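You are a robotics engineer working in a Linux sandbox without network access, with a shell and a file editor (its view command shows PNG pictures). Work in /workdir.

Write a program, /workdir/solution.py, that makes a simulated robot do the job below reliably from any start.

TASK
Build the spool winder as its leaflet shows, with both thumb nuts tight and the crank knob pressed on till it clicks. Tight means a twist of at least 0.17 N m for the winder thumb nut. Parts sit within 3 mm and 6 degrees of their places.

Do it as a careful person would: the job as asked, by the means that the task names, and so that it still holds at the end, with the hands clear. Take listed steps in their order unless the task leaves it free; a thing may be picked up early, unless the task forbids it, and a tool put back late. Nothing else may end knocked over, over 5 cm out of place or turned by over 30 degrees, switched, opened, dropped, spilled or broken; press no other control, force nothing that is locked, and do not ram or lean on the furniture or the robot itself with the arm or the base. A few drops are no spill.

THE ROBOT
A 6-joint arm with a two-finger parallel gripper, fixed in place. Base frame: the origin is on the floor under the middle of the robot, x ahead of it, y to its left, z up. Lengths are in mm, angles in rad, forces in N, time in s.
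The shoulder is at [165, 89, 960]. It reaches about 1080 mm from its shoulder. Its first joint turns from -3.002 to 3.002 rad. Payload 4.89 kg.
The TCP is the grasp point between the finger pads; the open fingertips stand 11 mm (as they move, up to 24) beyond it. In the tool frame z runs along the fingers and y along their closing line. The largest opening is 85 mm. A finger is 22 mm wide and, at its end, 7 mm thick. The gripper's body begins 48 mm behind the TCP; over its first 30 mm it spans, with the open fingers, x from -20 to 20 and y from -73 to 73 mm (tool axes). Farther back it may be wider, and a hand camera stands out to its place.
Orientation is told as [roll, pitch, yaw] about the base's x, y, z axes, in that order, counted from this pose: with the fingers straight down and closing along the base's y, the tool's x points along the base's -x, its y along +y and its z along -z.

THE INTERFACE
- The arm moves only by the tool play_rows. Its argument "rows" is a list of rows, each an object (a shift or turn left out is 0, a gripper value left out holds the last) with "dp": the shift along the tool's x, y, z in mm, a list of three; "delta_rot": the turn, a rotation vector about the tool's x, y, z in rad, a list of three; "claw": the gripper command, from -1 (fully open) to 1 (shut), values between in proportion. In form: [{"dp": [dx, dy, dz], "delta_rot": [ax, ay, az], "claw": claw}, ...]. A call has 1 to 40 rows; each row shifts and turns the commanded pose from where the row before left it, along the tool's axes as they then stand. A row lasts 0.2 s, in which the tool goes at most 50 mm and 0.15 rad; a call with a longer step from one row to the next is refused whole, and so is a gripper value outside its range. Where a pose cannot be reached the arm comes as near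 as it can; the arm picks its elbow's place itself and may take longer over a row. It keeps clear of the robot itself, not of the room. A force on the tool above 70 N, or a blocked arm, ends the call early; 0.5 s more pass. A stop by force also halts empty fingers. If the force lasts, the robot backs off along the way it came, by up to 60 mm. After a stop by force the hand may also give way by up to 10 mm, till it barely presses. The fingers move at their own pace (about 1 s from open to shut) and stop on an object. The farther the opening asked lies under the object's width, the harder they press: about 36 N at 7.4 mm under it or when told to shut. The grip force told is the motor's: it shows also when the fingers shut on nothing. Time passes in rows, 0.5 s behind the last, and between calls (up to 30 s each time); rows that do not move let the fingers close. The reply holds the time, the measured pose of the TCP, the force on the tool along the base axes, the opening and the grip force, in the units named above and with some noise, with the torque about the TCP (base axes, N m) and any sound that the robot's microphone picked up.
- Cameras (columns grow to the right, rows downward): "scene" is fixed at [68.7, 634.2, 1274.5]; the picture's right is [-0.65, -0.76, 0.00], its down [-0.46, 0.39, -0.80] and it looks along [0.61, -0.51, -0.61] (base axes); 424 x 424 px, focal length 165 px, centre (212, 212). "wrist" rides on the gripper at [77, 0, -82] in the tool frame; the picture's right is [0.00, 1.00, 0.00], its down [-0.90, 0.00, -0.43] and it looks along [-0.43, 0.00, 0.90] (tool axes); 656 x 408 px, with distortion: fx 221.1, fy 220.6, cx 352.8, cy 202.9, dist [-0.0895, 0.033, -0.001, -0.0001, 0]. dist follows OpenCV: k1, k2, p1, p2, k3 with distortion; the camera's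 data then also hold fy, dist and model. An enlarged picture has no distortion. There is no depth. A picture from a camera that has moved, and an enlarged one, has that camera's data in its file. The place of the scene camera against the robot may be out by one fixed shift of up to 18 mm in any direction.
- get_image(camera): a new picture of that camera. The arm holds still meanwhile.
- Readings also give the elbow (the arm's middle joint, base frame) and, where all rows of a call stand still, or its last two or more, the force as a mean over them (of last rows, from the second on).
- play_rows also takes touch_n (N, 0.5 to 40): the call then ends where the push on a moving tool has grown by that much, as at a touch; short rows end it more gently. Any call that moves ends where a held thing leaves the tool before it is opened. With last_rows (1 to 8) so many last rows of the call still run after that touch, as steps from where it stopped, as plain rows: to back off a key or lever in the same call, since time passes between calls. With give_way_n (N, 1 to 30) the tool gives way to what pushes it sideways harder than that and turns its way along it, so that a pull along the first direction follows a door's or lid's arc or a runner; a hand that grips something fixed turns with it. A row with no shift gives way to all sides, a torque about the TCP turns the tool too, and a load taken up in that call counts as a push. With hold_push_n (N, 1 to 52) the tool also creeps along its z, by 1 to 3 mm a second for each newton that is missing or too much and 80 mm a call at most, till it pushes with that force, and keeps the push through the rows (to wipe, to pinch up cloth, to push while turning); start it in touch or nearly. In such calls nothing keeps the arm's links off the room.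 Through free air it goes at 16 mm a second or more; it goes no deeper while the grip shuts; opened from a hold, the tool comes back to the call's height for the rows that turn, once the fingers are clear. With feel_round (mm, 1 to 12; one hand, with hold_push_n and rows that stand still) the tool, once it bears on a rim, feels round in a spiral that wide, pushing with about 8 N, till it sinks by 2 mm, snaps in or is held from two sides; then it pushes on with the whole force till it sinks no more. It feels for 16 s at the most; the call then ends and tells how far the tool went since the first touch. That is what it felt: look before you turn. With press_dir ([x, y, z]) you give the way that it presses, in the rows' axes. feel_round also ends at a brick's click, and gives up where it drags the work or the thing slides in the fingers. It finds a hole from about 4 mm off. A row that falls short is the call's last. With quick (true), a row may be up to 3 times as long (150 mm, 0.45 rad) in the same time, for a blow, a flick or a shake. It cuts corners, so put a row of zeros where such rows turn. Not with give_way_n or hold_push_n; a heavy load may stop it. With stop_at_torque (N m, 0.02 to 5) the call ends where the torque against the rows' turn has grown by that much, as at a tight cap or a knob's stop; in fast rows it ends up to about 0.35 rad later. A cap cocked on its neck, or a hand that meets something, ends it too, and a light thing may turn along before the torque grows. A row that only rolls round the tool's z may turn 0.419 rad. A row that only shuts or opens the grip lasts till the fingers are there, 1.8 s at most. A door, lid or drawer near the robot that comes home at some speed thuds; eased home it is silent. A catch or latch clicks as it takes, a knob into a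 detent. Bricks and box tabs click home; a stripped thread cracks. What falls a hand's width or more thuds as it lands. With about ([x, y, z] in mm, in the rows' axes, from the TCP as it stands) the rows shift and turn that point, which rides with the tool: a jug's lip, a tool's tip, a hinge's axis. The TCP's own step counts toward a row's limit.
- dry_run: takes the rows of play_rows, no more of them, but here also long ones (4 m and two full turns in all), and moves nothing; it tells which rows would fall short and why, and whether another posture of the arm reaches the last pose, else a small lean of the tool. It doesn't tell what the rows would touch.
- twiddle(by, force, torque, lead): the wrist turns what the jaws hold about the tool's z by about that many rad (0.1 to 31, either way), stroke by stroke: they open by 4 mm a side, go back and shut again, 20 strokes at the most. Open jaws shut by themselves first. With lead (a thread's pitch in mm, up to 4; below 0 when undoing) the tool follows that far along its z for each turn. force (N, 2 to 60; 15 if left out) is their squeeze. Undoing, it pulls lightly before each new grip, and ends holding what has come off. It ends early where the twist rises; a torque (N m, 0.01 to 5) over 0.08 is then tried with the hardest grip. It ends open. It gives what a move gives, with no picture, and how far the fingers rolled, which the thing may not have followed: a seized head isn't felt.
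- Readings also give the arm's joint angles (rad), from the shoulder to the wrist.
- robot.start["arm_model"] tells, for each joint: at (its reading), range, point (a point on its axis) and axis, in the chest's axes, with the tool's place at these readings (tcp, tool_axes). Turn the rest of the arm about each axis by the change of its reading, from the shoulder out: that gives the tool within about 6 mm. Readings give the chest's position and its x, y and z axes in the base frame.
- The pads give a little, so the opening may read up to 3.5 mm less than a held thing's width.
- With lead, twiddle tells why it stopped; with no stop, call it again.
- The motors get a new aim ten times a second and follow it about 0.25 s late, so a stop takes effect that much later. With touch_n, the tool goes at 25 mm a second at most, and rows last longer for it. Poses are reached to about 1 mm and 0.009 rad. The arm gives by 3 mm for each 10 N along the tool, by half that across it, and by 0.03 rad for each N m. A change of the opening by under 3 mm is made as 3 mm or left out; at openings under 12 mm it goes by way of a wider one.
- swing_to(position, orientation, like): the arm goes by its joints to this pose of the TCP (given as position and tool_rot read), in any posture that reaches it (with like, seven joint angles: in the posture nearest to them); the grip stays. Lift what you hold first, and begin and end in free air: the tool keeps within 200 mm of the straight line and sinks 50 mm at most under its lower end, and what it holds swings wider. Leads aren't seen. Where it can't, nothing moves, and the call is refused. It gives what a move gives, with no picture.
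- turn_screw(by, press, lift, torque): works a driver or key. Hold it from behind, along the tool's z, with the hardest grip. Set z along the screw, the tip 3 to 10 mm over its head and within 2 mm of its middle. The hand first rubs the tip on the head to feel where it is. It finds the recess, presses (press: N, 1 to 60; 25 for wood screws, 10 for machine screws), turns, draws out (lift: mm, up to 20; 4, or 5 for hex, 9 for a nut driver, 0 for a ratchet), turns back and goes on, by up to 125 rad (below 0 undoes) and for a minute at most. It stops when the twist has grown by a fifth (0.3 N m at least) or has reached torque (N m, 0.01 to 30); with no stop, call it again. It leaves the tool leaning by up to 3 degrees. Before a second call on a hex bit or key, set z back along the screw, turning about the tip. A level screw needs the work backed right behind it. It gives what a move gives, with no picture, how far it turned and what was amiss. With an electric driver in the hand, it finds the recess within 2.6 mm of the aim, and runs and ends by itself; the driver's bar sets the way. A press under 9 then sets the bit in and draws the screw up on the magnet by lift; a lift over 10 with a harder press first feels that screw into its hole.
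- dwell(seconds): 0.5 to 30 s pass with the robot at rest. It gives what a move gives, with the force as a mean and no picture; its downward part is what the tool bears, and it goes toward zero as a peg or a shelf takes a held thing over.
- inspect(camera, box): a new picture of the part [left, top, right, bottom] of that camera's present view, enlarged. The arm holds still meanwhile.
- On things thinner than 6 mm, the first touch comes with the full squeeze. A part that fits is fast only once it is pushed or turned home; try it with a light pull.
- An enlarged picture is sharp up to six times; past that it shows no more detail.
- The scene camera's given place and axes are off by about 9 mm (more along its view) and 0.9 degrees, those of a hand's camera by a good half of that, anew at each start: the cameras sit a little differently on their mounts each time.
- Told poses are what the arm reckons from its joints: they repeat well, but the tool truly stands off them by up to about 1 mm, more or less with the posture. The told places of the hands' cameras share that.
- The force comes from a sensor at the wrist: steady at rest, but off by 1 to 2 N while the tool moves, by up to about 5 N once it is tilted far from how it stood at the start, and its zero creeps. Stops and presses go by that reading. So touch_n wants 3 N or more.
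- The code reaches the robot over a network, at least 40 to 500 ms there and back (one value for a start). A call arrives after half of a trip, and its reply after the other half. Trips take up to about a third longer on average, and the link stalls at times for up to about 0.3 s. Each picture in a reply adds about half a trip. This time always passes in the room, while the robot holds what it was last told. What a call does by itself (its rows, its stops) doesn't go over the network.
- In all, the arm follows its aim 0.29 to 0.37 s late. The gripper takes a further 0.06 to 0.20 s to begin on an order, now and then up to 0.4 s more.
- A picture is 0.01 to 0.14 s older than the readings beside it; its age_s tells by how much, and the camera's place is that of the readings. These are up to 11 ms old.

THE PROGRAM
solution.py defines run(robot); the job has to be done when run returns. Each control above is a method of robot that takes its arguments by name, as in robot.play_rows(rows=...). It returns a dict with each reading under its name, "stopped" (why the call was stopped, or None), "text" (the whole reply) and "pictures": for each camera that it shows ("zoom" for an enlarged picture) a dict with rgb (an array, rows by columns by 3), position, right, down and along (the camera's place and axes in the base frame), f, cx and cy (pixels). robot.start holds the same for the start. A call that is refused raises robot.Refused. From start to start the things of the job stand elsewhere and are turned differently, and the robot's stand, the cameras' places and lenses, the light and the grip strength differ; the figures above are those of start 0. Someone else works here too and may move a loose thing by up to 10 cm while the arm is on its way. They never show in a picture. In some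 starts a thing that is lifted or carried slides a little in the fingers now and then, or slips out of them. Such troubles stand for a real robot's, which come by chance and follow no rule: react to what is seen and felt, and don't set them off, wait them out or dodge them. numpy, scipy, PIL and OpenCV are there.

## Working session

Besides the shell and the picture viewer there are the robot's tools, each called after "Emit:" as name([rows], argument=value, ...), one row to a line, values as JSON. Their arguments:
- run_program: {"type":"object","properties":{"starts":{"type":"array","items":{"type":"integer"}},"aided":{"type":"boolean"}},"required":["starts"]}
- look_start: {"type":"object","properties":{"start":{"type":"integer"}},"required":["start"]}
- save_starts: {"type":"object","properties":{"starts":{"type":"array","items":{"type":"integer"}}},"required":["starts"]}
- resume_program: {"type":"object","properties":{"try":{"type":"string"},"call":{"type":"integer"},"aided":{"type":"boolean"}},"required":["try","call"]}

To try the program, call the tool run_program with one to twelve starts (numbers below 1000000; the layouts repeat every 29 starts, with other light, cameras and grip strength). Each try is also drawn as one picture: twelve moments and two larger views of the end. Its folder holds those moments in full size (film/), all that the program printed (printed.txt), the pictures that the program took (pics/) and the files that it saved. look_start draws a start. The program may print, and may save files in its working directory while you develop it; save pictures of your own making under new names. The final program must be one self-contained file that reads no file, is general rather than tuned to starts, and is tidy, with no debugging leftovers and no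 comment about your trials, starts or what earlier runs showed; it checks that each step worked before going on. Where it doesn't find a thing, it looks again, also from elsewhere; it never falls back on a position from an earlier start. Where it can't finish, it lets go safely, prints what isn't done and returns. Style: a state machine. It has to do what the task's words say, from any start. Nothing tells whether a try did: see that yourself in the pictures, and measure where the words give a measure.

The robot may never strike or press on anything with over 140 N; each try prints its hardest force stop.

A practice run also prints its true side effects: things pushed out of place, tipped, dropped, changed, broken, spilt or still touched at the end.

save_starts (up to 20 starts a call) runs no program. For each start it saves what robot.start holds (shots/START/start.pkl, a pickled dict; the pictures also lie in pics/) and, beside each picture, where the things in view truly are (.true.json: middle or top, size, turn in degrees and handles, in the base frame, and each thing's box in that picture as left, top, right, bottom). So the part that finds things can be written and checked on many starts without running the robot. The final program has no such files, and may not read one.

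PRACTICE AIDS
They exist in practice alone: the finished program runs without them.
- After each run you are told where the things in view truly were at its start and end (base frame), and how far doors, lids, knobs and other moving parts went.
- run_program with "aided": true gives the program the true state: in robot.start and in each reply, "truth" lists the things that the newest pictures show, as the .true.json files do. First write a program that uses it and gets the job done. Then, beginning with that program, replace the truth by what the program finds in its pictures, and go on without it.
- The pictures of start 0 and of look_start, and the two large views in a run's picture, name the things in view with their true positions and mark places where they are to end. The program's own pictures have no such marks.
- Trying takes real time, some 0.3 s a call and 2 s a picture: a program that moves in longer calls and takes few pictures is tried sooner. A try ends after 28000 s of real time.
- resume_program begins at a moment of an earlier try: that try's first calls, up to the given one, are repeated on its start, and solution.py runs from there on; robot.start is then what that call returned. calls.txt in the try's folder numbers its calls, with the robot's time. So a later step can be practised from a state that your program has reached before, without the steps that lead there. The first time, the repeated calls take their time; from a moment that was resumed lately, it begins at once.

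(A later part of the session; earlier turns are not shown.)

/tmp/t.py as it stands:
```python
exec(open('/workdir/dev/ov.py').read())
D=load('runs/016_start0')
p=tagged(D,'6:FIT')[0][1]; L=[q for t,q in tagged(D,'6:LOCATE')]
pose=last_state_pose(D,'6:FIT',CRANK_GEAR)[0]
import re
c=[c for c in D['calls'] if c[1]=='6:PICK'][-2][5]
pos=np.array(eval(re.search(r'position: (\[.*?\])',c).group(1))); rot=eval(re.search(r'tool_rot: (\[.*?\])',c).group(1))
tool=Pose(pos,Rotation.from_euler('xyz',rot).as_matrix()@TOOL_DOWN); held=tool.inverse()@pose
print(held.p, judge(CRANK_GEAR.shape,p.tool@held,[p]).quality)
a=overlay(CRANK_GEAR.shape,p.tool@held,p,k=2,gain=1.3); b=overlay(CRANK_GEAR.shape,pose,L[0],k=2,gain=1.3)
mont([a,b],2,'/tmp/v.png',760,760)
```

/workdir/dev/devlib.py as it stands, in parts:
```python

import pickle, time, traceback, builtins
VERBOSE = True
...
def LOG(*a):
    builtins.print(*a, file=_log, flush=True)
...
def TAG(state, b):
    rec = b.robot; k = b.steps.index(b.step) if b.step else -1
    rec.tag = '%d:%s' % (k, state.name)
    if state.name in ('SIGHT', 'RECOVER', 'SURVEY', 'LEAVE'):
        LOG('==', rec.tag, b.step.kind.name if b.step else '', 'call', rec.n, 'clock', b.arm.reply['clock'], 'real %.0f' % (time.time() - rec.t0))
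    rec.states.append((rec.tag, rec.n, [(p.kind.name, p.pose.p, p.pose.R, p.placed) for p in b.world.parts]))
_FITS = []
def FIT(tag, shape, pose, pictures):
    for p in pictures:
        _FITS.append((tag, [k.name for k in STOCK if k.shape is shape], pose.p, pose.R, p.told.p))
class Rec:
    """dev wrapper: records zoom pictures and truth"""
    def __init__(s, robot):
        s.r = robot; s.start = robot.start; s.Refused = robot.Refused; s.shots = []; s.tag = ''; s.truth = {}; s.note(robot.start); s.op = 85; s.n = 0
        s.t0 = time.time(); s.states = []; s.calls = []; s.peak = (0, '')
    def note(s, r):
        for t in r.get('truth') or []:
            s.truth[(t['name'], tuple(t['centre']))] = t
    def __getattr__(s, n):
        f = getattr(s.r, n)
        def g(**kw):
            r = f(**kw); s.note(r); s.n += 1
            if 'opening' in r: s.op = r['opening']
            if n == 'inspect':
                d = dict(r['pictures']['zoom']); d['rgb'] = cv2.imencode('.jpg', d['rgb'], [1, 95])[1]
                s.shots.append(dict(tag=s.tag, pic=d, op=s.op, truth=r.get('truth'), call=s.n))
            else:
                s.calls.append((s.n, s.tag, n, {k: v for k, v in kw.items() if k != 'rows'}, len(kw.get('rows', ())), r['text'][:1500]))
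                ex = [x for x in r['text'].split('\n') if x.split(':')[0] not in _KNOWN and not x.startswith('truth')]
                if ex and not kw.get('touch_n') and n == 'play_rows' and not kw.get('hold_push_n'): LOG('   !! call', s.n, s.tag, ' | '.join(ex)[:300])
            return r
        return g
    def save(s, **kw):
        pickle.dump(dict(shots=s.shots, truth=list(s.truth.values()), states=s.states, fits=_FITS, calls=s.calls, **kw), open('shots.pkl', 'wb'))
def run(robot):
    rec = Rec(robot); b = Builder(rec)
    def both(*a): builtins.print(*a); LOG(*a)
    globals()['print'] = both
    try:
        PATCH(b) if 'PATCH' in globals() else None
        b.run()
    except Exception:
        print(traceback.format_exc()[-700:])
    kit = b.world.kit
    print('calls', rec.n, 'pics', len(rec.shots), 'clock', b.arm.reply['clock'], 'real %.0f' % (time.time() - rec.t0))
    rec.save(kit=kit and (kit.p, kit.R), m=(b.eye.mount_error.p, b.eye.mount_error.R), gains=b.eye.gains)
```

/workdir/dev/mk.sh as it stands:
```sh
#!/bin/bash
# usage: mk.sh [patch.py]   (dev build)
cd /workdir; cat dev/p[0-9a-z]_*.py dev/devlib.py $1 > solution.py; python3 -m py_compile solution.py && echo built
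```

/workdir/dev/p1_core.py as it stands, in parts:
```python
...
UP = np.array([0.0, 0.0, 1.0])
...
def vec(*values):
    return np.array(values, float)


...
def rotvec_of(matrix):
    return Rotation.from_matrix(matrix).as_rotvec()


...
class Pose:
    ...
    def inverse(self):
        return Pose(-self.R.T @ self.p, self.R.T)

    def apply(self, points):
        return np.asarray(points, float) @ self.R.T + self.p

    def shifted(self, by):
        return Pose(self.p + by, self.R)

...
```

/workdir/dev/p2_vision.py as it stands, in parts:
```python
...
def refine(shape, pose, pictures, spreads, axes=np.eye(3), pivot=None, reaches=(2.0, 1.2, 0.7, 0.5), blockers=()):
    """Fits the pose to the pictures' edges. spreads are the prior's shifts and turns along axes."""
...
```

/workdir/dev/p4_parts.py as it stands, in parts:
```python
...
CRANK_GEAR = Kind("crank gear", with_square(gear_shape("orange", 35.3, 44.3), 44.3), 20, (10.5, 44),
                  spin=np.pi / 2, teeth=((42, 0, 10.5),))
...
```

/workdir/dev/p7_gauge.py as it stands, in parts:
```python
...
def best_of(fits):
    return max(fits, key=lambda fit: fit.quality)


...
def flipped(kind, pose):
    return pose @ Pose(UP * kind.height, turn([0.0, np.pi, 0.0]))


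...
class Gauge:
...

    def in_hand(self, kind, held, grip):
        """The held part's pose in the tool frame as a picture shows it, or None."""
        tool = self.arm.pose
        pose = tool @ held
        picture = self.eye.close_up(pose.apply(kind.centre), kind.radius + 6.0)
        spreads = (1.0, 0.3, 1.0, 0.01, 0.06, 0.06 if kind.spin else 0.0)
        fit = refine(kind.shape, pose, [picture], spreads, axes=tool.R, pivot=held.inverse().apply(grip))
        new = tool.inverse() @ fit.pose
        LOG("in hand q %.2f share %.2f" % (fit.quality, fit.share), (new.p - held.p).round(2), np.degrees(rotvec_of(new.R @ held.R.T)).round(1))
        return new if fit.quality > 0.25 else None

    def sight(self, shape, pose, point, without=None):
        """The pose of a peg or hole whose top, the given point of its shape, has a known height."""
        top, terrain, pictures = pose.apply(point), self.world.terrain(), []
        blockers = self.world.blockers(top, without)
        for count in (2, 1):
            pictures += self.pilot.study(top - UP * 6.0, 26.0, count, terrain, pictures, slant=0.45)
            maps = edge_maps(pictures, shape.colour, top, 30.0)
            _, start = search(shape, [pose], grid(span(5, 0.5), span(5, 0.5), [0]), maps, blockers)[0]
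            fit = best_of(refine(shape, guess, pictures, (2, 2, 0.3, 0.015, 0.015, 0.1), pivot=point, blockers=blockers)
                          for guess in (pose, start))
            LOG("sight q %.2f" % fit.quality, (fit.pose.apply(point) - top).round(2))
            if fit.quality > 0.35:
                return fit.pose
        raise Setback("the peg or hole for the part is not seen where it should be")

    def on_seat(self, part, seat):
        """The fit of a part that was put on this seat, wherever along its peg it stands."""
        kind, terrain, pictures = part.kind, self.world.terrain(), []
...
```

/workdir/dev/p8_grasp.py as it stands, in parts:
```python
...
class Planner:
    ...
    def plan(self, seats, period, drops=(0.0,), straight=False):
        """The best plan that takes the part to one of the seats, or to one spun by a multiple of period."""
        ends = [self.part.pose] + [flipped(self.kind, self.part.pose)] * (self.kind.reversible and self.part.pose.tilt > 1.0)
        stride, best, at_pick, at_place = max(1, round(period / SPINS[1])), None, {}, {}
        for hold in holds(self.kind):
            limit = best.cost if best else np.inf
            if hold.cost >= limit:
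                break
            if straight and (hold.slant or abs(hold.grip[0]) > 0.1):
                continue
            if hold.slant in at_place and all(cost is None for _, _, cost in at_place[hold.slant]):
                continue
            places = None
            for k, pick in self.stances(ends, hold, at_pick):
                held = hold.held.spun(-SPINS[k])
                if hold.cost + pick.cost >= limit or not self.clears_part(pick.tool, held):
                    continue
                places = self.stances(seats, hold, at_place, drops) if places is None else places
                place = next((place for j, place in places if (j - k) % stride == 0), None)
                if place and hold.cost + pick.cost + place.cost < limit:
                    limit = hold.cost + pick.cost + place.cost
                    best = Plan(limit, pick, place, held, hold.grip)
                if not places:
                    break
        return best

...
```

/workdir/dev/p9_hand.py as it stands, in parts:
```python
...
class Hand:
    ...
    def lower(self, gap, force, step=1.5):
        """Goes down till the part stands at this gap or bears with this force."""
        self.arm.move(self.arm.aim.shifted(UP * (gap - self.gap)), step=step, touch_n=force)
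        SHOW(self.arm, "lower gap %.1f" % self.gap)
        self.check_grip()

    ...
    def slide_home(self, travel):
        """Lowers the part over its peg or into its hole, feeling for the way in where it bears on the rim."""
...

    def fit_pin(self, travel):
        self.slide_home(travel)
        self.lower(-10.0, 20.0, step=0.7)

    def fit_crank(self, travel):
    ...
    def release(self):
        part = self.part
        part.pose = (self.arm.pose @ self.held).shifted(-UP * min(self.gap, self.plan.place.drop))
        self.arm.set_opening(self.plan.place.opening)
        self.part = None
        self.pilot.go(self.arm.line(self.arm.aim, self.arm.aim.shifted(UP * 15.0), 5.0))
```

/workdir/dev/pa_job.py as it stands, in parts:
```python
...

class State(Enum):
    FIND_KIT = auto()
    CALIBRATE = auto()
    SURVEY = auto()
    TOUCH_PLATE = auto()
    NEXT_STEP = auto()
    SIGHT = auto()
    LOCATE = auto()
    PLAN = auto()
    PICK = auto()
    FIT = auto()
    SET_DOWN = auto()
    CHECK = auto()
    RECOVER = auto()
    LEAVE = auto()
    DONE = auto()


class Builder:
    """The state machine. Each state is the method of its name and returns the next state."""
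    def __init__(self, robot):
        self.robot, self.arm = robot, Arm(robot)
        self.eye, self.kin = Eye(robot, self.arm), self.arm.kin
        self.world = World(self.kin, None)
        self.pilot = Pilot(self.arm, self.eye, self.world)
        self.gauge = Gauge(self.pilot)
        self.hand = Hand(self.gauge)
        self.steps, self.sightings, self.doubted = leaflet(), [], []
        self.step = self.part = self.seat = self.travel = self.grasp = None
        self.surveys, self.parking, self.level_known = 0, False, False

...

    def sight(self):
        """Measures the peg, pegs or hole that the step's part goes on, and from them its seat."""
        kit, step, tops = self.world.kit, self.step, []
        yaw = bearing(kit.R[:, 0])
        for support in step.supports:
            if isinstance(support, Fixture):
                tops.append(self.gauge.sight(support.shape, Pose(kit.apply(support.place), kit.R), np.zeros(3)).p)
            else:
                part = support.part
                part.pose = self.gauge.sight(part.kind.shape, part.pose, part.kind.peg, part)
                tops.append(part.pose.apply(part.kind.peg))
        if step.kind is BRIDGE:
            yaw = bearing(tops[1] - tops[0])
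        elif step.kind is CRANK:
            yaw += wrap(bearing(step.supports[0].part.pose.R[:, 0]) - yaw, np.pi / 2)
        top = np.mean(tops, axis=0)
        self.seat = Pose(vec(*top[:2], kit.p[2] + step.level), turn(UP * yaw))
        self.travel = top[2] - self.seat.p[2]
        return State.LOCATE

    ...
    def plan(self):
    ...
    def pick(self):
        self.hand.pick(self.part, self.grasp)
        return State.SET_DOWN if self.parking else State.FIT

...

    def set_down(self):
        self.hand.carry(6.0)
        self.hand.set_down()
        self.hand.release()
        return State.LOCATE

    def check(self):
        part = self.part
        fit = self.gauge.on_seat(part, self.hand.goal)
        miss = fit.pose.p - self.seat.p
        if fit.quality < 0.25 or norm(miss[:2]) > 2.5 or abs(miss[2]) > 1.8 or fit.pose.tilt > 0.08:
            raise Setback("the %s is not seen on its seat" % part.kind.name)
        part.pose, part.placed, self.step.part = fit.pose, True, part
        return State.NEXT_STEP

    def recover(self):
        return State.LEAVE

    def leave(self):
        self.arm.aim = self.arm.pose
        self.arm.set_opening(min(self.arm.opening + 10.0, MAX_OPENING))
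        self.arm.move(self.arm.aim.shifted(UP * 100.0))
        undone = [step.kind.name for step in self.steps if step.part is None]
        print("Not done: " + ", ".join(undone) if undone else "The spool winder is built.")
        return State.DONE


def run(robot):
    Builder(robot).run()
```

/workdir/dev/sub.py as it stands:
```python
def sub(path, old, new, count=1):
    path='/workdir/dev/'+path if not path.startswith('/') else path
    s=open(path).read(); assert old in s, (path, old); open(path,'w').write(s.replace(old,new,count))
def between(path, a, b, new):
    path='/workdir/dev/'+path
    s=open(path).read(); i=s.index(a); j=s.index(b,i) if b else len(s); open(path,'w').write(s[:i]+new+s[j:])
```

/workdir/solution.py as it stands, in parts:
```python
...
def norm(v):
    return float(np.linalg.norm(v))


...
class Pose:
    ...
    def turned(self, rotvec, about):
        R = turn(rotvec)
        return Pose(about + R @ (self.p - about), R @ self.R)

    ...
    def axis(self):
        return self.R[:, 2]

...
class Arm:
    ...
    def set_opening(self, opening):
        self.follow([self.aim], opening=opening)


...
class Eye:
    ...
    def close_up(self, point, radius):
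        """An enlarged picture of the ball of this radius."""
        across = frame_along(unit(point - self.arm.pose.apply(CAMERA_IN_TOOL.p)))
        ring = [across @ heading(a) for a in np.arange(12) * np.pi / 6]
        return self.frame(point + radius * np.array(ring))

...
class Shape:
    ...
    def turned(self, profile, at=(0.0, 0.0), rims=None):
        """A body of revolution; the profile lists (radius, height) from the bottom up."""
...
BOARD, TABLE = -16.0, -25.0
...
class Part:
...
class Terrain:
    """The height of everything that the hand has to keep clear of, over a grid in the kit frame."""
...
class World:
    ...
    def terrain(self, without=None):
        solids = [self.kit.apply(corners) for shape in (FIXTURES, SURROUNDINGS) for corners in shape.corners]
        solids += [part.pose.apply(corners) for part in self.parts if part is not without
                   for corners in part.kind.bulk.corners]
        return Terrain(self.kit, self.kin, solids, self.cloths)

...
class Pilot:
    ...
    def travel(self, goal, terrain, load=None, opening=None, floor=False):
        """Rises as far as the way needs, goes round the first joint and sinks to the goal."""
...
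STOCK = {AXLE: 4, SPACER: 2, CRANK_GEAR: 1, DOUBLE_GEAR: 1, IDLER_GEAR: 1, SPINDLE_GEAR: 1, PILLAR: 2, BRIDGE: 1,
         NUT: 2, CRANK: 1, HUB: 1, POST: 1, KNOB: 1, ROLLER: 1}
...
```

View /tmp/v.png

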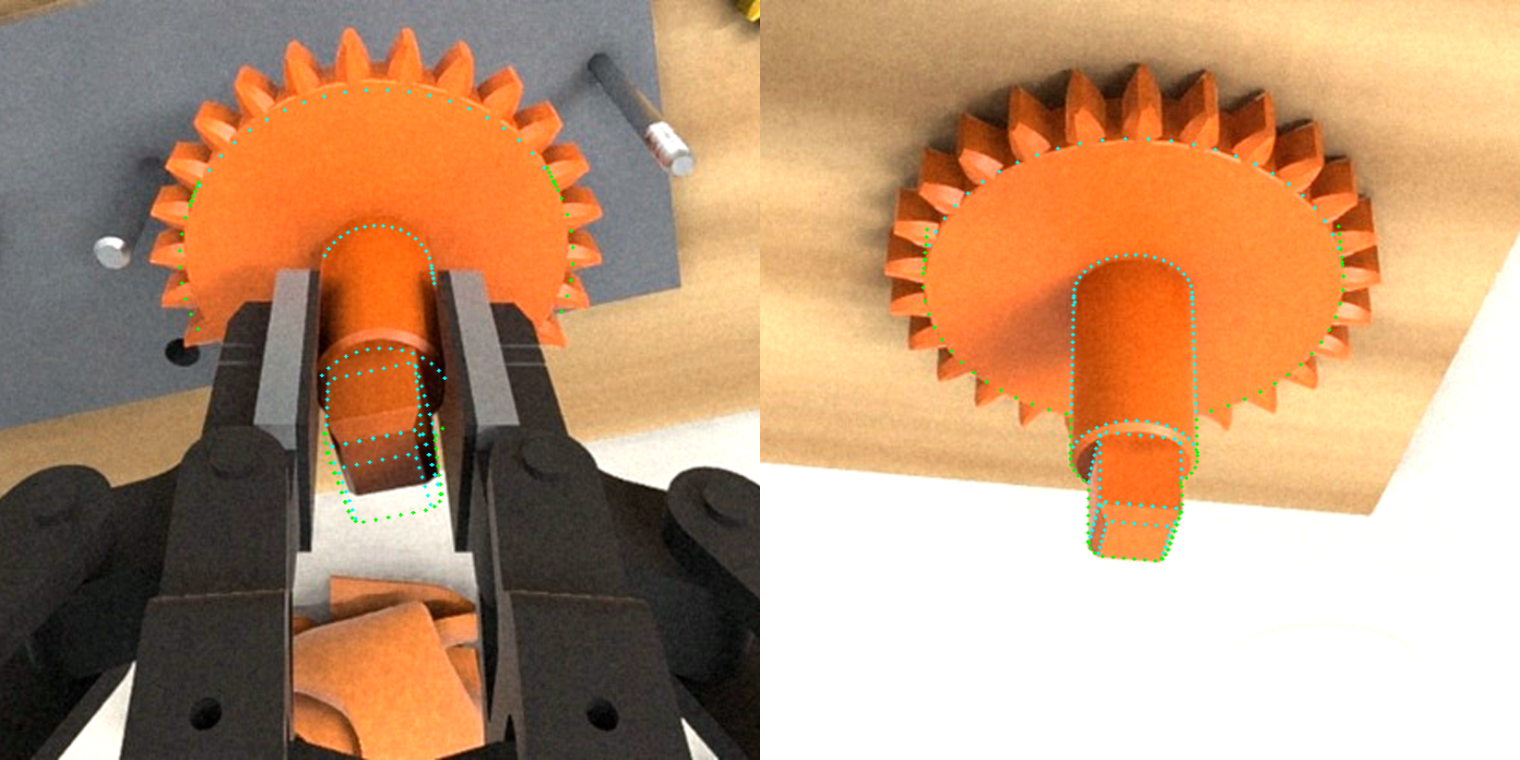

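```bash
cd /workdir && cat >> /tmp/t.py <<'EOF'
for dz in (0,2,3,4,5,6,8):
    f=refine(CRANK_GEAR.shape,p.tool@held.shifted(UP*dz),[p],(1,.5,2,.01,.06,.06),axes=p.tool.R,pivot=vec(0,0,30)); n=p.tool.inverse()@f.pose
    print(dz,round(f.quality,2),(n.apply([0,0,30])-held.apply([0,0,30])).round(2),np.degrees(rotvec_of(n.R@held.R.T)).round(1))
for c in D['calls']:
    if c[1] in('6:PICK','6:FIT'): print(c[0],c[1],c[3],c[4],[l for l in c[5].split('\n') if l.split(':')[0] in('force','opening','mean force')])
EOF
python3 /tmp/t.py; grep -v "^ *$" runs/016_start0/calls.txt | tail -12 | cut -c1-200
```

```text
[ 0.39317667 -0.16152461 47.12225885] 0.20245880332745905
0 0.26 [-0.31  0.08  2.1 ] [0.5 2.4 1.6]
2 0.33 [-0.52  0.1   3.76] [0.4 2.1 1.3]
3 0.46 [ 0.37 -0.06  3.95] [-0.2 -0.1  0.5]
4 0.46 [ 0.34 -0.05  4.02] [-0.2  0.   0.5]
5 0.46 [ 0.32 -0.05  4.06] [-0.2  0.   0.5]
6 0.45 [ 0.31 -0.05  4.09] [-0.2  0.1  0.5]
8 0.33 [ 0.28 -0.1   6.13] [-0.1 -2.8  0.7]
254 6:PICK {} 8 ['force: [0.2, 0.4, 0.6]', 'opening: 32.0']
255 6:PICK {} 2 ['force: [-0.5, 0.4, -0.2]', 'opening: 32.0']
257 6:PICK {'touch_n': 6.0} 14 ['force: [-0.6, 0.0, 0.3]', 'opening: 32.0']
258 6:PICK {} 1 ['force: [-0.5, -0.1, 0.4]', 'mean force: [-0.56, -0.07, 0.38]', 'opening: 19.4']
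259 6:PICK {} 3 ['force: [0.1, -0.2, -1.2]', 'opening: 19.4']
260 6:FIT {} 1 ['force: [0.1, 0.2, -0.7]', 'opening: 19.4']
261 6:FIT {} 13 ['force: [-0.5, 0.3, 0.2]', 'opening: 19.4']
262 6:FIT {} 2 ['force: [0.0, -0.3, 0.3]', 'opening: 19.4']
254 463.1 s play_rows
255 464.2 s play_rows
256 464.4 s inspect
257 468.1 s play_rows
258 469.4 s play_rows
259 470.8 s play_rows
260 471.8 s play_rows
261 475.2 s play_rows
262 476.4 s play_rows
263 476.5 s inspect
264 477.8 s play_rows
265 479.2 s play_rows
```

```bash
cd /workdir && python3 - <<'EOF'
exec(open('/workdir/dev/sub.py').read())
between('p7_gauge.py','    def in_hand(','    def sight(','''    def in_hand(self, kind, held, grip):
        """The held part's pose in the tool frame as a picture shows it, or None.

        The part may have slid out along the fingers, sunk, or swung between the pads.
        """
        tool = self.arm.pose
        pose, pivot = tool @ held, held.inverse().apply(grip)
        picture = self.eye.close_up(pose.apply(kind.centre), min(kind.radius + 8.0, 80.0))
        spreads = (1.0, 0.4, 1.0, 0.01, 0.06, 0.06 if kind.spin else 0.0)

        def fits(shifts, swings):
            for shift in shifts:
                for swing in swings:
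                    guess = pose.turned(tool.R[:, 1] * swing, tool.apply(grip)).shifted(shift)
                    fit = refine(kind.shape, guess, [picture], spreads, axes=tool.R, pivot=pivot)
                    fit.quality -= 0.004 * norm(shift) + 0.1 * abs(swing)
                    yield fit

        ways = [-UP] + [tool.axis] * (tool.axis[2] > -0.95)
        slides = [np.zeros(3)] + [way * length for way in ways for length in (2.5, 5.0, 7.5, 10.0, 13.0)]
        fit = best_of(fits(slides, [0.0]))
        if fit.quality < 0.35:
            fit = best_of([fit, *fits(slides, (-0.45, -0.3, -0.15, 0.15, 0.3, 0.45))])
        new = tool.inverse() @ fit.pose
        LOG("in hand q %.2f share %.2f" % (fit.quality, fit.share), (new.apply(pivot) - grip).round(2), np.degrees(rotvec_of(new.R @ held.R.T)).round(1))
        return new if fit.quality > 0.22 else None

''')
sub('p9_hand.py','''    def set_down(self):
        self.lower(-4.0, 4.0)
''','''    def set_down(self):
        self.lower(-4.0, 4.0)

    def put_back(self):
        """Returns the held part to where it was taken from."""
        self.goal, self.plan.place = self.part.pose, self.plan.pick
        self.pilot.travel(self.plan.pick.tool.shifted(UP * 30.0), self.world.terrain(self.part),
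                          load=self.held.apply(self.part.kind.points))
        self.set_down()
        self.release()
''')
sub('p9_hand.py','''    def fit_pin(self, travel):
        self.slide_home(travel)
        self.lower(-10.0, 20.0, step=0.7)
''','''    def fit_pin(self, travel):
        self.slide_home(travel)
        self.lower(-6.0, 14.0, step=0.7)
''')
between('pa_job.py','    def recover(self):','    def leave(self):','''    def recover(self):
        """Frees the hand after a setback and picks the state from which to try again."""
        arm, hand = self.arm, self.hand
        arm.aim = arm.pose
        self.setbacks += 1
        if self.setbacks > PATIENCE:
            return State.LEAVE
        if hand.holding:
            hand.put_back()
        elif hand.part is not None:
            arm.set_opening(hand.plan.pick.opening)
            hand.part.measured, hand.part = False, None
        if not self.world.parts:
            return State.FIND_KIT
        return State.NEXT_STEP if self.level_known else State.SURVEY

''')
sub('pa_job.py','class State(Enum):','''PATIENCE = 2    # setbacks in one step before the job is given up


class State(Enum):''')
sub('pa_job.py','self.surveys, self.parking, self.level_known = 0, False, False','self.surveys, self.setbacks, self.parking, self.level_known = 0, 0, False, False')
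sub('pa_job.py','''        part.pose, part.placed, self.step.part = fit.pose, True, part
''','''        part.pose, part.placed, self.step.part, self.setbacks = fit.pose, True, part, 0
''')
# resume support
sub('devlib.py','''    rec.states.append(''','''    if state.name == 'SIGHT':
        w = b.world; P = lambda q: (q.p, q.R)
        rec.snaps.append(dict(step=k, call=rec.n, kit=P(w.kit), m=P(b.eye.mount_error), gains=b.eye.gains,
            parts=[(p.kind.name, P(p.pose), p.placed, p.measured) for p in w.parts], steps=[s.part and w.parts.index(s.part) for s in b.steps],
            cloths=zlib.compress((w.cloths - TABLE).astype(np.uint8).tobytes()),
            start={'arm_model': rec.start['arm_model'], 'chest position': rec.start['chest position'],
                   'pictures': {'wrist': {k: v for k, v in rec.start['pictures']['wrist'].items() if k != 'rgb'}}}))
    rec.states.append(''')
sub('devlib.py','import pickle,','import zlib, base64, pickle,')
sub('devlib.py','s.states = [];','s.states = []; s.snaps = [];')
sub('devlib.py','fits=_FITS,','snaps=s.snaps,')
between('devlib.py','_FITS = []','class Rec','')
sub('devlib.py','''    rec = Rec(robot); b = Builder(rec)
''','''    rec = Rec(robot)
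    S = pickle.loads(base64.b64decode(SNAP)) if 'SNAP' in globals() else None
    if S:
        rec.start = {**robot.start, **S['start']}; rec.start['pictures']['wrist']['rgb'] = np.zeros((408, 656, 3)); rec.n = S['call']
    b = Builder(rec)
    if S:
        w = b.world; w.kit = Pose(*S['kit']); b.eye.mount_error = Pose(*S['m']); b.eye.gains = S['gains']; K = {k.name: k for k in STOCK}
        w.parts = [Part(K[n], Pose(*q), pl, me) for n, q, pl, me in S['parts']]
        for s, i in zip(b.steps, S['steps']): s.part = None if i is None else w.parts[i]
        w.cloths = np.frombuffer(zlib.decompress(S['cloths']), np.uint8).reshape(Terrain.SIZE).astype(np.float32) + np.float32(TABLE)
        b.level_known = True; b.surveys = 1; b.find_kit = lambda: State.NEXT_STEP
    if 'STOP_AT' in globals():
        nxt = b.next_step
        b.next_step = lambda: State.LEAVE if b.steps[STOP_AT].part else nxt()
''')
EOF
cat > dev/resume.py <<'EOF'
# usage: resume.py RUN STEP [STOP_AT]  -> builds solution.py that starts at that step's SIGHT
import sys,pickle,base64,os
D=pickle.load(open('/workdir/runs/%s/shots.pkl'%sys.argv[1],'rb'))
S=[s for s in D['snaps'] if s['step']==int(sys.argv[2])][0]
open('/tmp/snap.py','w').write('\nSNAP=%r\n'%base64.b64encode(pickle.dumps(S))+('STOP_AT=%s\n'%sys.argv[3] if len(sys.argv)>3 else ''))
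os.system('/workdir/dev/mk.sh /tmp/snap.py'); print('call',S['call'])
EOF
dev/mk.sh
```

```text
built
```

Emit:
run_program(starts=[0], aided=true)

```text
start 0: the program ran to its end; ended at 144 s after 75 calls; force stops 0; side effects: wd axle0 is still touched; picture: runs/017_start0/film.png
truly, at the start (base frame, mm): steel axle middle [806.0, 100.0, 776.0], turned -45.0 degrees; steel axle middle [836.0, 71.0, 776.0], turned -45.0 degrees; steel axle middle [865.0, 41.0, 776.0], turned -45.0 degrees; steel axle middle [895.0, 11.0, 776.0], turned -45.0 degrees; gear spacer middle [730.0, 66.0, 755.0], turned 128.0 degrees; gear spacer middle [675.0, -187.0, 755.0], turned -155.0 degrees; bridge pillar middle [795.0, -40.0, 766.0], turned 31.0 degrees; crank gear middle [396.0, 454.0, 779.0], turned -45.0 degrees; double gear middle [281.0, 394.0, 765.0], turned 85.0 degrees; idler gear middle [438.0, 300.0, 759.0], turned 57.0 degrees; spindle gear middle [323.0, 211.0, 773.0], turned -117.0 degrees; gear bridge middle [497.0, 84.0, 764.0], turned -45.0 degrees; winder crank middle [633.0, -98.0, 763.0], turned 34.0 degrees; spool hub middle [742.0, -147.0, 780.0], turned -45.0 degrees; winder thumb nut middle [721.0, -62.0, 756.0], turned -154.0 degrees; crank knob middle [917.0, 96.0, 750.0], turned -129.0 degrees
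truly, at the end (base frame, mm): steel axle middle [532.0, 227.0, 807.0], turned -30.0 degrees; gear spacer middle [730.0, 66.0, 755.0], turned 128.0 degrees; bridge pillar middle [795.0, -40.0, 766.0], turned 31.0 degrees; crank gear middle [396.0, 454.0, 779.0], turned -45.0 degrees; double gear middle [281.0, 394.0, 765.0], turned 85.0 degrees; idler gear middle [438.0, 300.0, 759.0], turned 57.0 degrees; spindle gear middle [323.0, 211.0, 773.0], turned -117.0 degrees; gear bridge middle [497.0, 84.0, 764.0], turned -45.0 degrees; winder crank middle [633.0, -98.0, 763.0], turned 34.0 degrees; spool hub middle [742.0, -147.0, 780.0], turned -45.0 degrees; guide post middle [925.0, -18.0, 810.0], turned -45.0 degrees; guide roller middle [817.0, -110.0, 757.0], turned -25.0 degrees; winder thumb nut middle [721.0, -62.0, 756.0], turned -154.0 degrees; winder thumb nut middle [852.0, -73.0, 756.0], turned -9.0 degrees; winder base middle [595.0, 181.0, 786.0], turned -45.0 degrees; winder kit board middle [566.0, 150.0, 751.0], turned -45.0 degrees
Traceback (most recent call last):
  File "solution.py", line 2118, in run
    b.run()
    ~~~~~^^
  File "solution.py", line 1864, in run
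    state = getattr(self, state.name.lower())()
  File "solution.py", line 2003, in fit
    self.hand.carry(self.travel + 4.0)
    ~~~~~~~~~~~~~~~^^^^^^^^^^^^^^^^^^^
  File "solution.py", line 1684, in carry
    held = self.gauge.in_hand(kind, self.held, self.plan.grip)
  File "solution.py", line 1452, in in_hand
    ways = [-UP] + [tool.axis] * (tool.axis[2] > -0.95)
                   ~~~~~~~~~~~~^~~~~~~~~~~~~~~~~~~~~~~~
TypeError: can't multiply sequence by non-int of type 'numpy.bool'

calls 75 pics 28 clock 144.0 real 89
```

```bash
cd /workdir && cat > dev/lg.sh <<'EOF'
#!/bin/bash
# usage: lg.sh RUN FROMSTEP [TOSTEP]
sed -n "/^== $2:SIGHT/,/^== ${3:-99}:SIGHT/p" /workdir/runs/$1*/log.txt | sed -e 's/the force on the tool changed by as much as was asked.*tool got/touch/' -e 's/ T \[[^]]*\]//' | cut -c1-${W:-330}
EOF
chmod +x dev/lg.sh; dev/lg.sh 017 6 | grep -v "^last look\|   grip\|^aim"
```

```text
(no output)
```

```bash
cd /workdir && python3 - <<'EOF'
exec(open('/workdir/dev/sub.py').read())
sub('p7_gauge.py','ways = [-UP] + [tool.axis] * (tool.axis[2] > -0.95)','ways = [-UP, tool.axis] if tool.axis[2] > -0.95 else [-UP]')
sub('p8_grasp.py','''        ends = [self.part.pose] + [flipped(self.kind, self.part.pose)] * (self.kind.reversible and self.part.pose.tilt > 1.0)
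''','''        ends = [self.part.pose]
        if self.kind.reversible and self.part.pose.tilt > 1.0:
            ends.append(flipped(self.kind, self.part.pose))
''')
EOF
dev/mk.sh; python3 -m pyflakes solution.py 2>&1 | head
```

```text
built
python3.13: No module named pyflakes
```

Emit:
run_program(starts=[0], aided=true)

```text
start 0: the program ran to its end; ended at 1900 s after 826 calls; force stops 0; side effects: none; picture: runs/018_start0/film.png
truly, at the start (base frame, mm): steel axle middle [806.0, 100.0, 776.0], turned -45.0 degrees; steel axle middle [836.0, 71.0, 776.0], turned -45.0 degrees; steel axle middle [865.0, 41.0, 776.0], turned -45.0 degrees; steel axle middle [895.0, 11.0, 776.0], turned -45.0 degrees; gear spacer middle [730.0, 66.0, 755.0], turned 128.0 degrees; gear spacer middle [675.0, -187.0, 755.0], turned -155.0 degrees; bridge pillar middle [795.0, -40.0, 766.0], turned 31.0 degrees; crank gear middle [396.0, 454.0, 779.0], turned -45.0 degrees; double gear middle [281.0, 394.0, 765.0], turned 85.0 degrees; idler gear middle [438.0, 300.0, 759.0], turned 57.0 degrees; spindle gear middle [323.0, 211.0, 773.0], turned -117.0 degrees; gear bridge middle [497.0, 84.0, 764.0], turned -45.0 degrees; winder crank middle [633.0, -98.0, 763.0], turned 34.0 degrees; spool hub middle [742.0, -147.0, 780.0], turned -45.0 degrees; winder thumb nut middle [721.0, -62.0, 756.0], turned -154.0 degrees; crank knob middle [917.0, 96.0, 750.0], turned -129.0 degrees
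truly, at the end (base frame, mm): steel axle middle [572.0, 186.0, 780.0], turned -41.0 degrees; steel axle middle [612.0, 145.0, 780.0], turned -38.0 degrees; gear spacer middle [613.0, 145.0, 771.0], turned 127.0 degrees; bridge pillar middle [681.0, 75.0, 782.0], turned -135.0 degrees; crank gear middle [532.0, 227.0, 795.0], turned -42.0 degrees; double gear middle [572.0, 186.0, 781.0], turned 38.0 degrees; idler gear middle [613.0, 145.0, 787.0], turned 20.0 degrees; spindle gear middle [643.0, 115.0, 801.0], turned -162.0 degrees; gear bridge middle [586.0, 172.0, 804.0], turned -45.0 degrees; winder crank middle [544.0, 216.0, 824.0], turned -42.0 degrees; spool hub middle [643.0, 115.0, 841.0], turned 18.0 degrees; guide post middle [622.0, 217.0, 812.0], turned -15.0 degrees; guide roller middle [622.0, 217.0, 860.0], turned -10.0 degrees; winder thumb nut middle [489.0, 269.0, 816.0], turned 48.0 degrees; winder thumb nut middle [681.0, 76.0, 816.0], turned -180.0 degrees; crank knob middle [560.0, 202.0, 836.0], turned -28.0 degrees
Setback while in PICK: the pillar is no longer where it was measured
Setback while in LOCATE: no pillar is seen where one was taken to be
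Setback while in SET_DOWN: the crank knob is not seen in the fingers as it was taken
Setback while in RECOVER: the fingers read 0 mm: they do not hold the crank knob
The spool winder is built.
calls 826 pics 227 clock 1899.7 real 1272
```

```bash
cd /workdir && dev/lg.sh 018 6 | grep -v "^last look\|   grip\|^aim"
```

```text
== 6:SIGHT crank gear call 238 clock 433.2 real 245
sight q 0.70 [-0.13  0.15  0.01]
locate crank gear 2 False q 0.51 lead 0.36 tilt 0
plan crank gear cost 0.53 slant 0 open 32.0 32.0 drop 0.0 
in hand q 0.46 share 0.75 [ 0.29  0.91 -0.21] [-0.3  0.2 -0.2]
   lower gap 0.6 F [-0.7  0.1  0.8] op 19.4 t 480.3 stopped in row 32: touch
on seat q 0.52 [0.38 0.3  0.53] tilt 0.2
== 7:SIGHT double gear call 270 clock 490.3 real 283
sight q 0.67 [ 0.24 -0.25 -0.15]
locate double gear 2 False q 0.47 lead 0.15 tilt 0
locate double gear 2 True q 0.47 lead 0.23 tilt 0
plan double gear cost 0.81 slant 0 open 32.0 32.0 drop 0.0 
in hand q 0.39 share 0.79 [0.28 0.75 0.56] [ 0.1 -0.7  0. ]
   lower gap 8.4 F [-0.4 -0.5  0.7] op 20.2 t 536.6 stopped in row 29: touch
   lower gap 8.9 F [ 0.4 -0.4  0.5] op 20.2 t 540.3 stopped in row 4: touch
   lower gap -0.3 F [-0.8  0.1  4.2] op 20.2 t 545.0 
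on seat q 0.42 [-0.83  0.07  0.63] tilt 0.4
== 8:SIGHT idler gear call 306 clock 555.3 real 331
sight q 0.74 [-0.02 -0.07 -0.06]
locate idler gear 2 False q 0.58 lead 0.13 tilt 0
plan idler gear cost 0.80 slant 0 open 32.0 32.0 drop 0.0 
in hand q 0.59 share 0.53 [0.68 0.31 0.39] [ 0.1 -0.3 -0. ]
   lower gap 7.6 F [-0.3 -0.5  0.8] op 19.4 t 594.5 stopped in row 22: touch
   lower gap 6.6 F [ 0.5 -0.6  0.9] op 19.4 t 598.5 stopped in row 6: touch
   lower gap 0.1 F [0.1 0.1 3. ] op 19.4 t 603.0 
on seat q 0.50 [-0.28  0.6   0.44] tilt 0.4
== 9:SIGHT spindle gear call 340 clock 612.8 real 371
sight q 0.69 [-0.37  0.33  0.12]
locate spindle gear 2 False q 0.48 lead 0.30 tilt 0
locate spindle gear 2 True q 0.48 lead 0.26 tilt 0
plan spindle gear cost 0.54 slant 0 open 32.0 32.0 drop 0.0 
in hand q 0.54 share 0.65 [0.37 0.63 0.47] [ 0.3 -1.3  0.3]
   lower gap 0.1 F [ 0.6 -0.7  1.5] op 20.2 t 662.7 stopped in row 24: touch
on seat q 0.53 [-0.65 -0.22  0.55] tilt 0.1
== 10:SIGHT pillar call 370 clock 672.7 real 408
sight q 0.74 [-0.03  0.18  0.19]
locate pillar 2 False q 0.41 lead 0.19 tilt 1
locate pillar 2 True q 0.41 lead 0.13 tilt 1
locate pillar 3 False q 0.37 lead 0.16 tilt 0
locate pillar 3 True q 0.37 lead 0.14 tilt 0
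locate pillar 4 False q 0.37 lead 0.17 tilt 0
locate pillar 4 True q 0.37 lead 0.14 tilt 0
plan pillar cost 0.53 slant 0 open 30.0 30.0 drop 0.0 
in hand q 0.48 share 0.63 [-0.35  0.94 -0.26] [ 0.  -0.8  0. ]
   lower gap 0.6 F [-0.4  0.   1.1] op 18.0 t 738.7 stopped in row 3: touch
on seat q 0.43 [ 0.12 -0.59  0.08] tilt 0.3
== 11:SIGHT pillar call 403 clock 748.5 real 457
sight q 0.59 [-0.38 -0.06 -0.09]
locate pillar 2 False q 0.54 lead 0.27 tilt 0
plan pillar cost 0.76 slant 10 open 30.0 30.0 drop 0.0 
Setback while in PICK: the pillar is no longer where it was measured
== 11:RECOVER pillar call 417 clock 773.7 real 469
== 11:SIGHT pillar call 417 clock 773.7 real 469
sight q 0.61 [-0.41 -0.17 -0.06]
locate crank knob 2 False q 0.11 lead 0.01 tilt 179
locate crank knob 2 True q 0.12 lead 0.00 tilt 136
Setback while in LOCATE: no pillar is seen where one was taken to be
== 11:RECOVER pillar call 428 clock 793.9 real 479
== 11:SIGHT pillar call 428 clock 793.9 real 479
sight q 0.68 [-0.03 -0.02  0.01]
locate crank knob 2 False q 0.50 lead 0.18 tilt 88
locate crank knob 2 True q 0.50 lead 0.18 tilt 88
== 11:SURVEY pillar call 438 clock 814.1 real 488
survey 20
== 11:SIGHT pillar call 466 clock 858.0 real 521
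sight q 0.62 [-0.27 -0.2  -0.08]
locate pillar 2 False q 0.54 lead 0.27 tilt 1
plan pillar cost 0.87 slant 20 open 30.0 30.0 drop 0.0 
in hand q 0.46 share 0.61 [-0.27  0.61 -1.29] [-0.2  2.2  0. ]
   lower gap 7.8 F [-2.7  2.4 -1.5] op 17.6 t 923.8 stopped in row 39: touch
   lower gap -0.1 F [-4.4  3.   7.1] op 17.6 t 926.9 
on seat q 0.56 [ 0.33 -0.12 -0.06] tilt 0.2
== 12:SIGHT bridge call 499 clock 937.3 real 561
sight q 0.70 [0.15 0.18 0.01]
sight q 0.65 [-0.04 -0.03  0.21]
locate bridge 2 False q 0.79 lead 0.23 tilt 0
plan bridge cost 0.68 slant 0 open 50.0 50.0 drop 0.0 
in hand q 0.54 share 0.66 [ 0.32  0.39 -0.28] [-0.  -0.  -0.1]
   lower gap 0.7 F [-1.4  0.1  5.6] op 38.2 t 989.3 
on seat q 0.66 [0.34 0.62 0.66] tilt 0.5
== 13:SIGHT thumb nut call 533 clock 1000.5 real 597
sight q 0.76 [ 0.07  0.04 -0.11]
locate thumb nut 2 False q 0.47 lead 0.10 tilt 1
locate thumb nut 2 True q 0.47 lead 0.16 tilt 2
plan thumb nut cost 0.65 slant 0 open 36.0 36.0 drop 0.0 
in hand q 0.47 share 0.84 [-0.55  0.6   0.01] [ 0.  -0.9 -0. ]
   lower gap 5.9 F [ 0.4 -0.4 -1.9] op 23.8 t 1046.0 stopped in row 13: touch
   twiddle gap 7.4 F [-0.2 -0.3 -0.2] op 35.3 t 1110.6 fingers rolled: 18.326 | strokes: 7
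   twiddle gap 5.6 F [-0.2  0.   0.7] op 35.3 t 1172.3 fingers rolled: 15.708 | strokes: 6
   twiddle gap 5.1 F [0.1 0.  0.8] op 35.6 t 1216.9 fingers rolled: 6.667 | strokes: 5 | stopped: the twist at the wrist rose to the torque asked for
on seat q 0.53 [ 0.21 -0.23 -0.22] tilt 1.3
== 14:SIGHT thumb nut call 566 clock 1226.2 real 792
sight q 0.67 [-0.09 -0.08 -0.09]
locate thumb nut 2 False q 0.50 lead 0.10 tilt 1
locate thumb nut 2 True q 0.50 lead 0.10 tilt 1
plan thumb nut cost 0.65 slant 0 open 36.0 36.0 drop 0.0 
in hand q 0.50 share 0.83 [-1.02  0.81  1.12] [ 0.2 -1.3  0. ]
   lower gap 4.7 F [ 0.8 -0.7 -1.8] op 23.8 t 1268.7 stopped in row 15: touch
   twiddle gap 5.0 F [ 0.  -0.1  0.6] op 35.6 t 1333.4 fingers rolled: 18.5 | strokes: 7
   twiddle gap 3.6 F [0.7 0.2 0.8] op 35.6 t 1395.3 fingers rolled: 15.708 | strokes: 6
   twiddle gap 4.0 F [ 0.4 -0.6  0.9] op 35.6 t 1440.2 fingers rolled: 6.65 | strokes: 5 | stopped: the twist at the wrist rose to the torque asked for
on seat q 0.50 [ 0.2  -0.95 -0.43] tilt 1.1
== 15:SIGHT crank call 600 clock 1449.4 real 1005
sight q 0.60 [-0.2   0.48 -0.19]
locate crank 2 False q 0.62 lead 0.44 tilt 1
plan crank cost 0.75 slant 0 open 38.0 38.0 drop 0.0 
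in hand q 0.52 share 0.89 [ 1.08  0.59 -0.16] [ 0.1 -0.3  1.3]
   lower gap 1.5 F [0.1 0.3 0.9] op 25.9 t 1493.8 stopped in row 15: touch
   lower gap 1.5 F [-0.2  0.5  1.2] op 25.9 t 1495.8 stopped in row 6: touch
on seat q 0.54 [0.22 0.23 1.54] tilt 2.2
== 16:SIGHT spool hub call 630 clock 1506.7 real 1035
sight q 0.63 [-0.46 -0.59 -0.3 ]
locate spool hub 2 False q 0.67 lead 0.46 tilt 0
plan spool hub cost 0.52 slant 0 open 64.0 64.0 drop 0.0 
in hand q 0.60 share 0.88 [-0.88  0.98  3.88] [-0.1  0.8 -0. ]
   lower gap 14.7 F [-0.3 -0.1  0.6] op 51.1 t 1548.7 stopped in row 7: touch
   lower gap 13.6 F [0.3 0.4 0. ] op 50.8 t 1553.4 stopped in row 7: touch
   lower gap 1.3 F [-0.1  0.4  1.1] op 50.8 t 1559.8 stopped in row 14: touch
on seat q 0.67 [1.25 1.24 1.19] tilt 0.3
== 17:SIGHT guide post call 668 clock 1569.6 real 1080
sight q 0.67 [-0.45 -0.49  0.04]
locate guide post 2 False q 0.52 lead 0.02 tilt 180
locate guide post 2 True q 0.52 lead 0.02 tilt 180
locate guide post 3 False q 0.49 lead 0.01 tilt 180
locate guide post 3 True q 0.49 lead 0.00 tilt 180
locate guide post 4 False q 0.44 lead 0.00 tilt 180
locate guide post 4 True q 0.44 lead 0.00 tilt 0
plan guide post cost 0.52 slant 0 open 28.0 28.0 drop 0.0 
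in hand q 0.52 share 0.84 [-0.01  0.9  -0.62] [ 0.3 -0.3 -0. ]
   lower gap 0.8 F [-0.2  0.6  1.6] op 15.5 t 1634.0 stopped in row 12: touch
   lower gap 0.8 F [-0.5  0.5  1.3] op 15.5 t 1636.6 stopped in row 10: touch
on seat q 0.54 [0.24 0.2  0.56] tilt 0.1
== 18:SIGHT crank knob call 705 clock 1646.5 real 1124
sight q 0.59 [-0.01  0.11  0.11]
locate crank knob 2 False q 0.56 lead 0.22 tilt 88
plan crank knob cost 1.14 slant 90 open 32.5 32.5 drop 0.0 park
in hand q 0.20 share 0.78 [-0.27  0.43 -0.48] [  0.  -10.4  -0. ]
Setback while in SET_DOWN: the crank knob is not seen in the fingers as it was taken
== 18:RECOVER crank knob call 724 clock 1685.2 real 1144
   lower gap 16.5 F [-0.3 -0.4 12.2] op 0.0 t 1697.1 stopped in row 16: touch
Setback while in RECOVER: the fingers read 0 mm: they do not hold the crank knob
== 18:RECOVER crank knob call 728 clock 1697.1 real 1151
== 18:SIGHT crank knob call 729 clock 1698.9 real 1152
sight q 0.58 [ 0.19 -0.05 -0.25]
locate crank knob 2 False q 0.40 lead 0.12 tilt 88
locate crank knob 2 True q 0.40 lead 0.04 tilt 88
locate crank knob 3 False q 0.31 lead 0.02 tilt 96
locate crank knob 3 True q 0.27 lead 0.03 tilt 100
locate crank knob 4 False q 0.48 lead 0.20 tilt 88
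locate crank knob 4 True q 0.48 lead 0.20 tilt 88
plan crank knob cost 1.14 slant 90 open 32.5 32.5 drop 0.0 park
in hand q 0.26 share 0.78 [-0.2   0.7  -0.14] [0.  1.6 0. ]
   lower gap 1.0 F [ 0.  -0.2  0.2] op 20.5 t 1766.3 stopped in row 6: touch
locate crank knob 2 False q 0.41 lead 0.14 tilt 88
locate crank knob 2 True q 0.41 lead 0.14 tilt 88
locate crank knob 3 False q 0.41 lead 0.14 tilt 88
locate crank knob 3 True q 0.41 lead 0.14 tilt 88
locate crank knob 4 False q 0.43 lead 0.15 tilt 88
locate crank knob 4 True q 0.43 lead 0.15 tilt 88
plan crank knob cost 1.64 slant 40 open 32.5 32.5 drop 0.0 
in hand q 0.39 share 1.00 [-0.06  0.12  2.64] [ 0.  -0.4  0. ]
   lower gap 0.6 F [ 0.6 -1.   0.9] op 20.5 t 1820.6 stopped in row 25: touch
   lower gap -0.4 F [ 0.4 -0.7  1.6] op 20.5 t 1825.0 heard: snap | stopped in row 18: touch
on seat q 0.36 [-1.09  0.18  0.1 ] tilt 2.6
== 19:SIGHT guide roller call 790 clock 1837.1 real 1241
sight q 0.50 [ 0.02 -0.07  0.16]
locate guide roller 2 False q 0.52 lead 0.52 tilt 1
plan guide roller cost 0.61 slant 0 open 38.0 38.0 drop 0.0 
in hand q 0.54 share 0.81 [-1.08  1.03  0.86] [-0.  -0.9 -0. ]
   lower gap -0.3 F [0.4 0.6 0.9] op 25.6 t 1887.1 
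on seat q 0.61 [ 0.18 -0.46  0.21] tilt 0.7
== -1:LEAVE  call 824 clock 1897.0 real 1271
The spool winder is built.
calls 826 pics 227 clock 1899.7 real 1272
```

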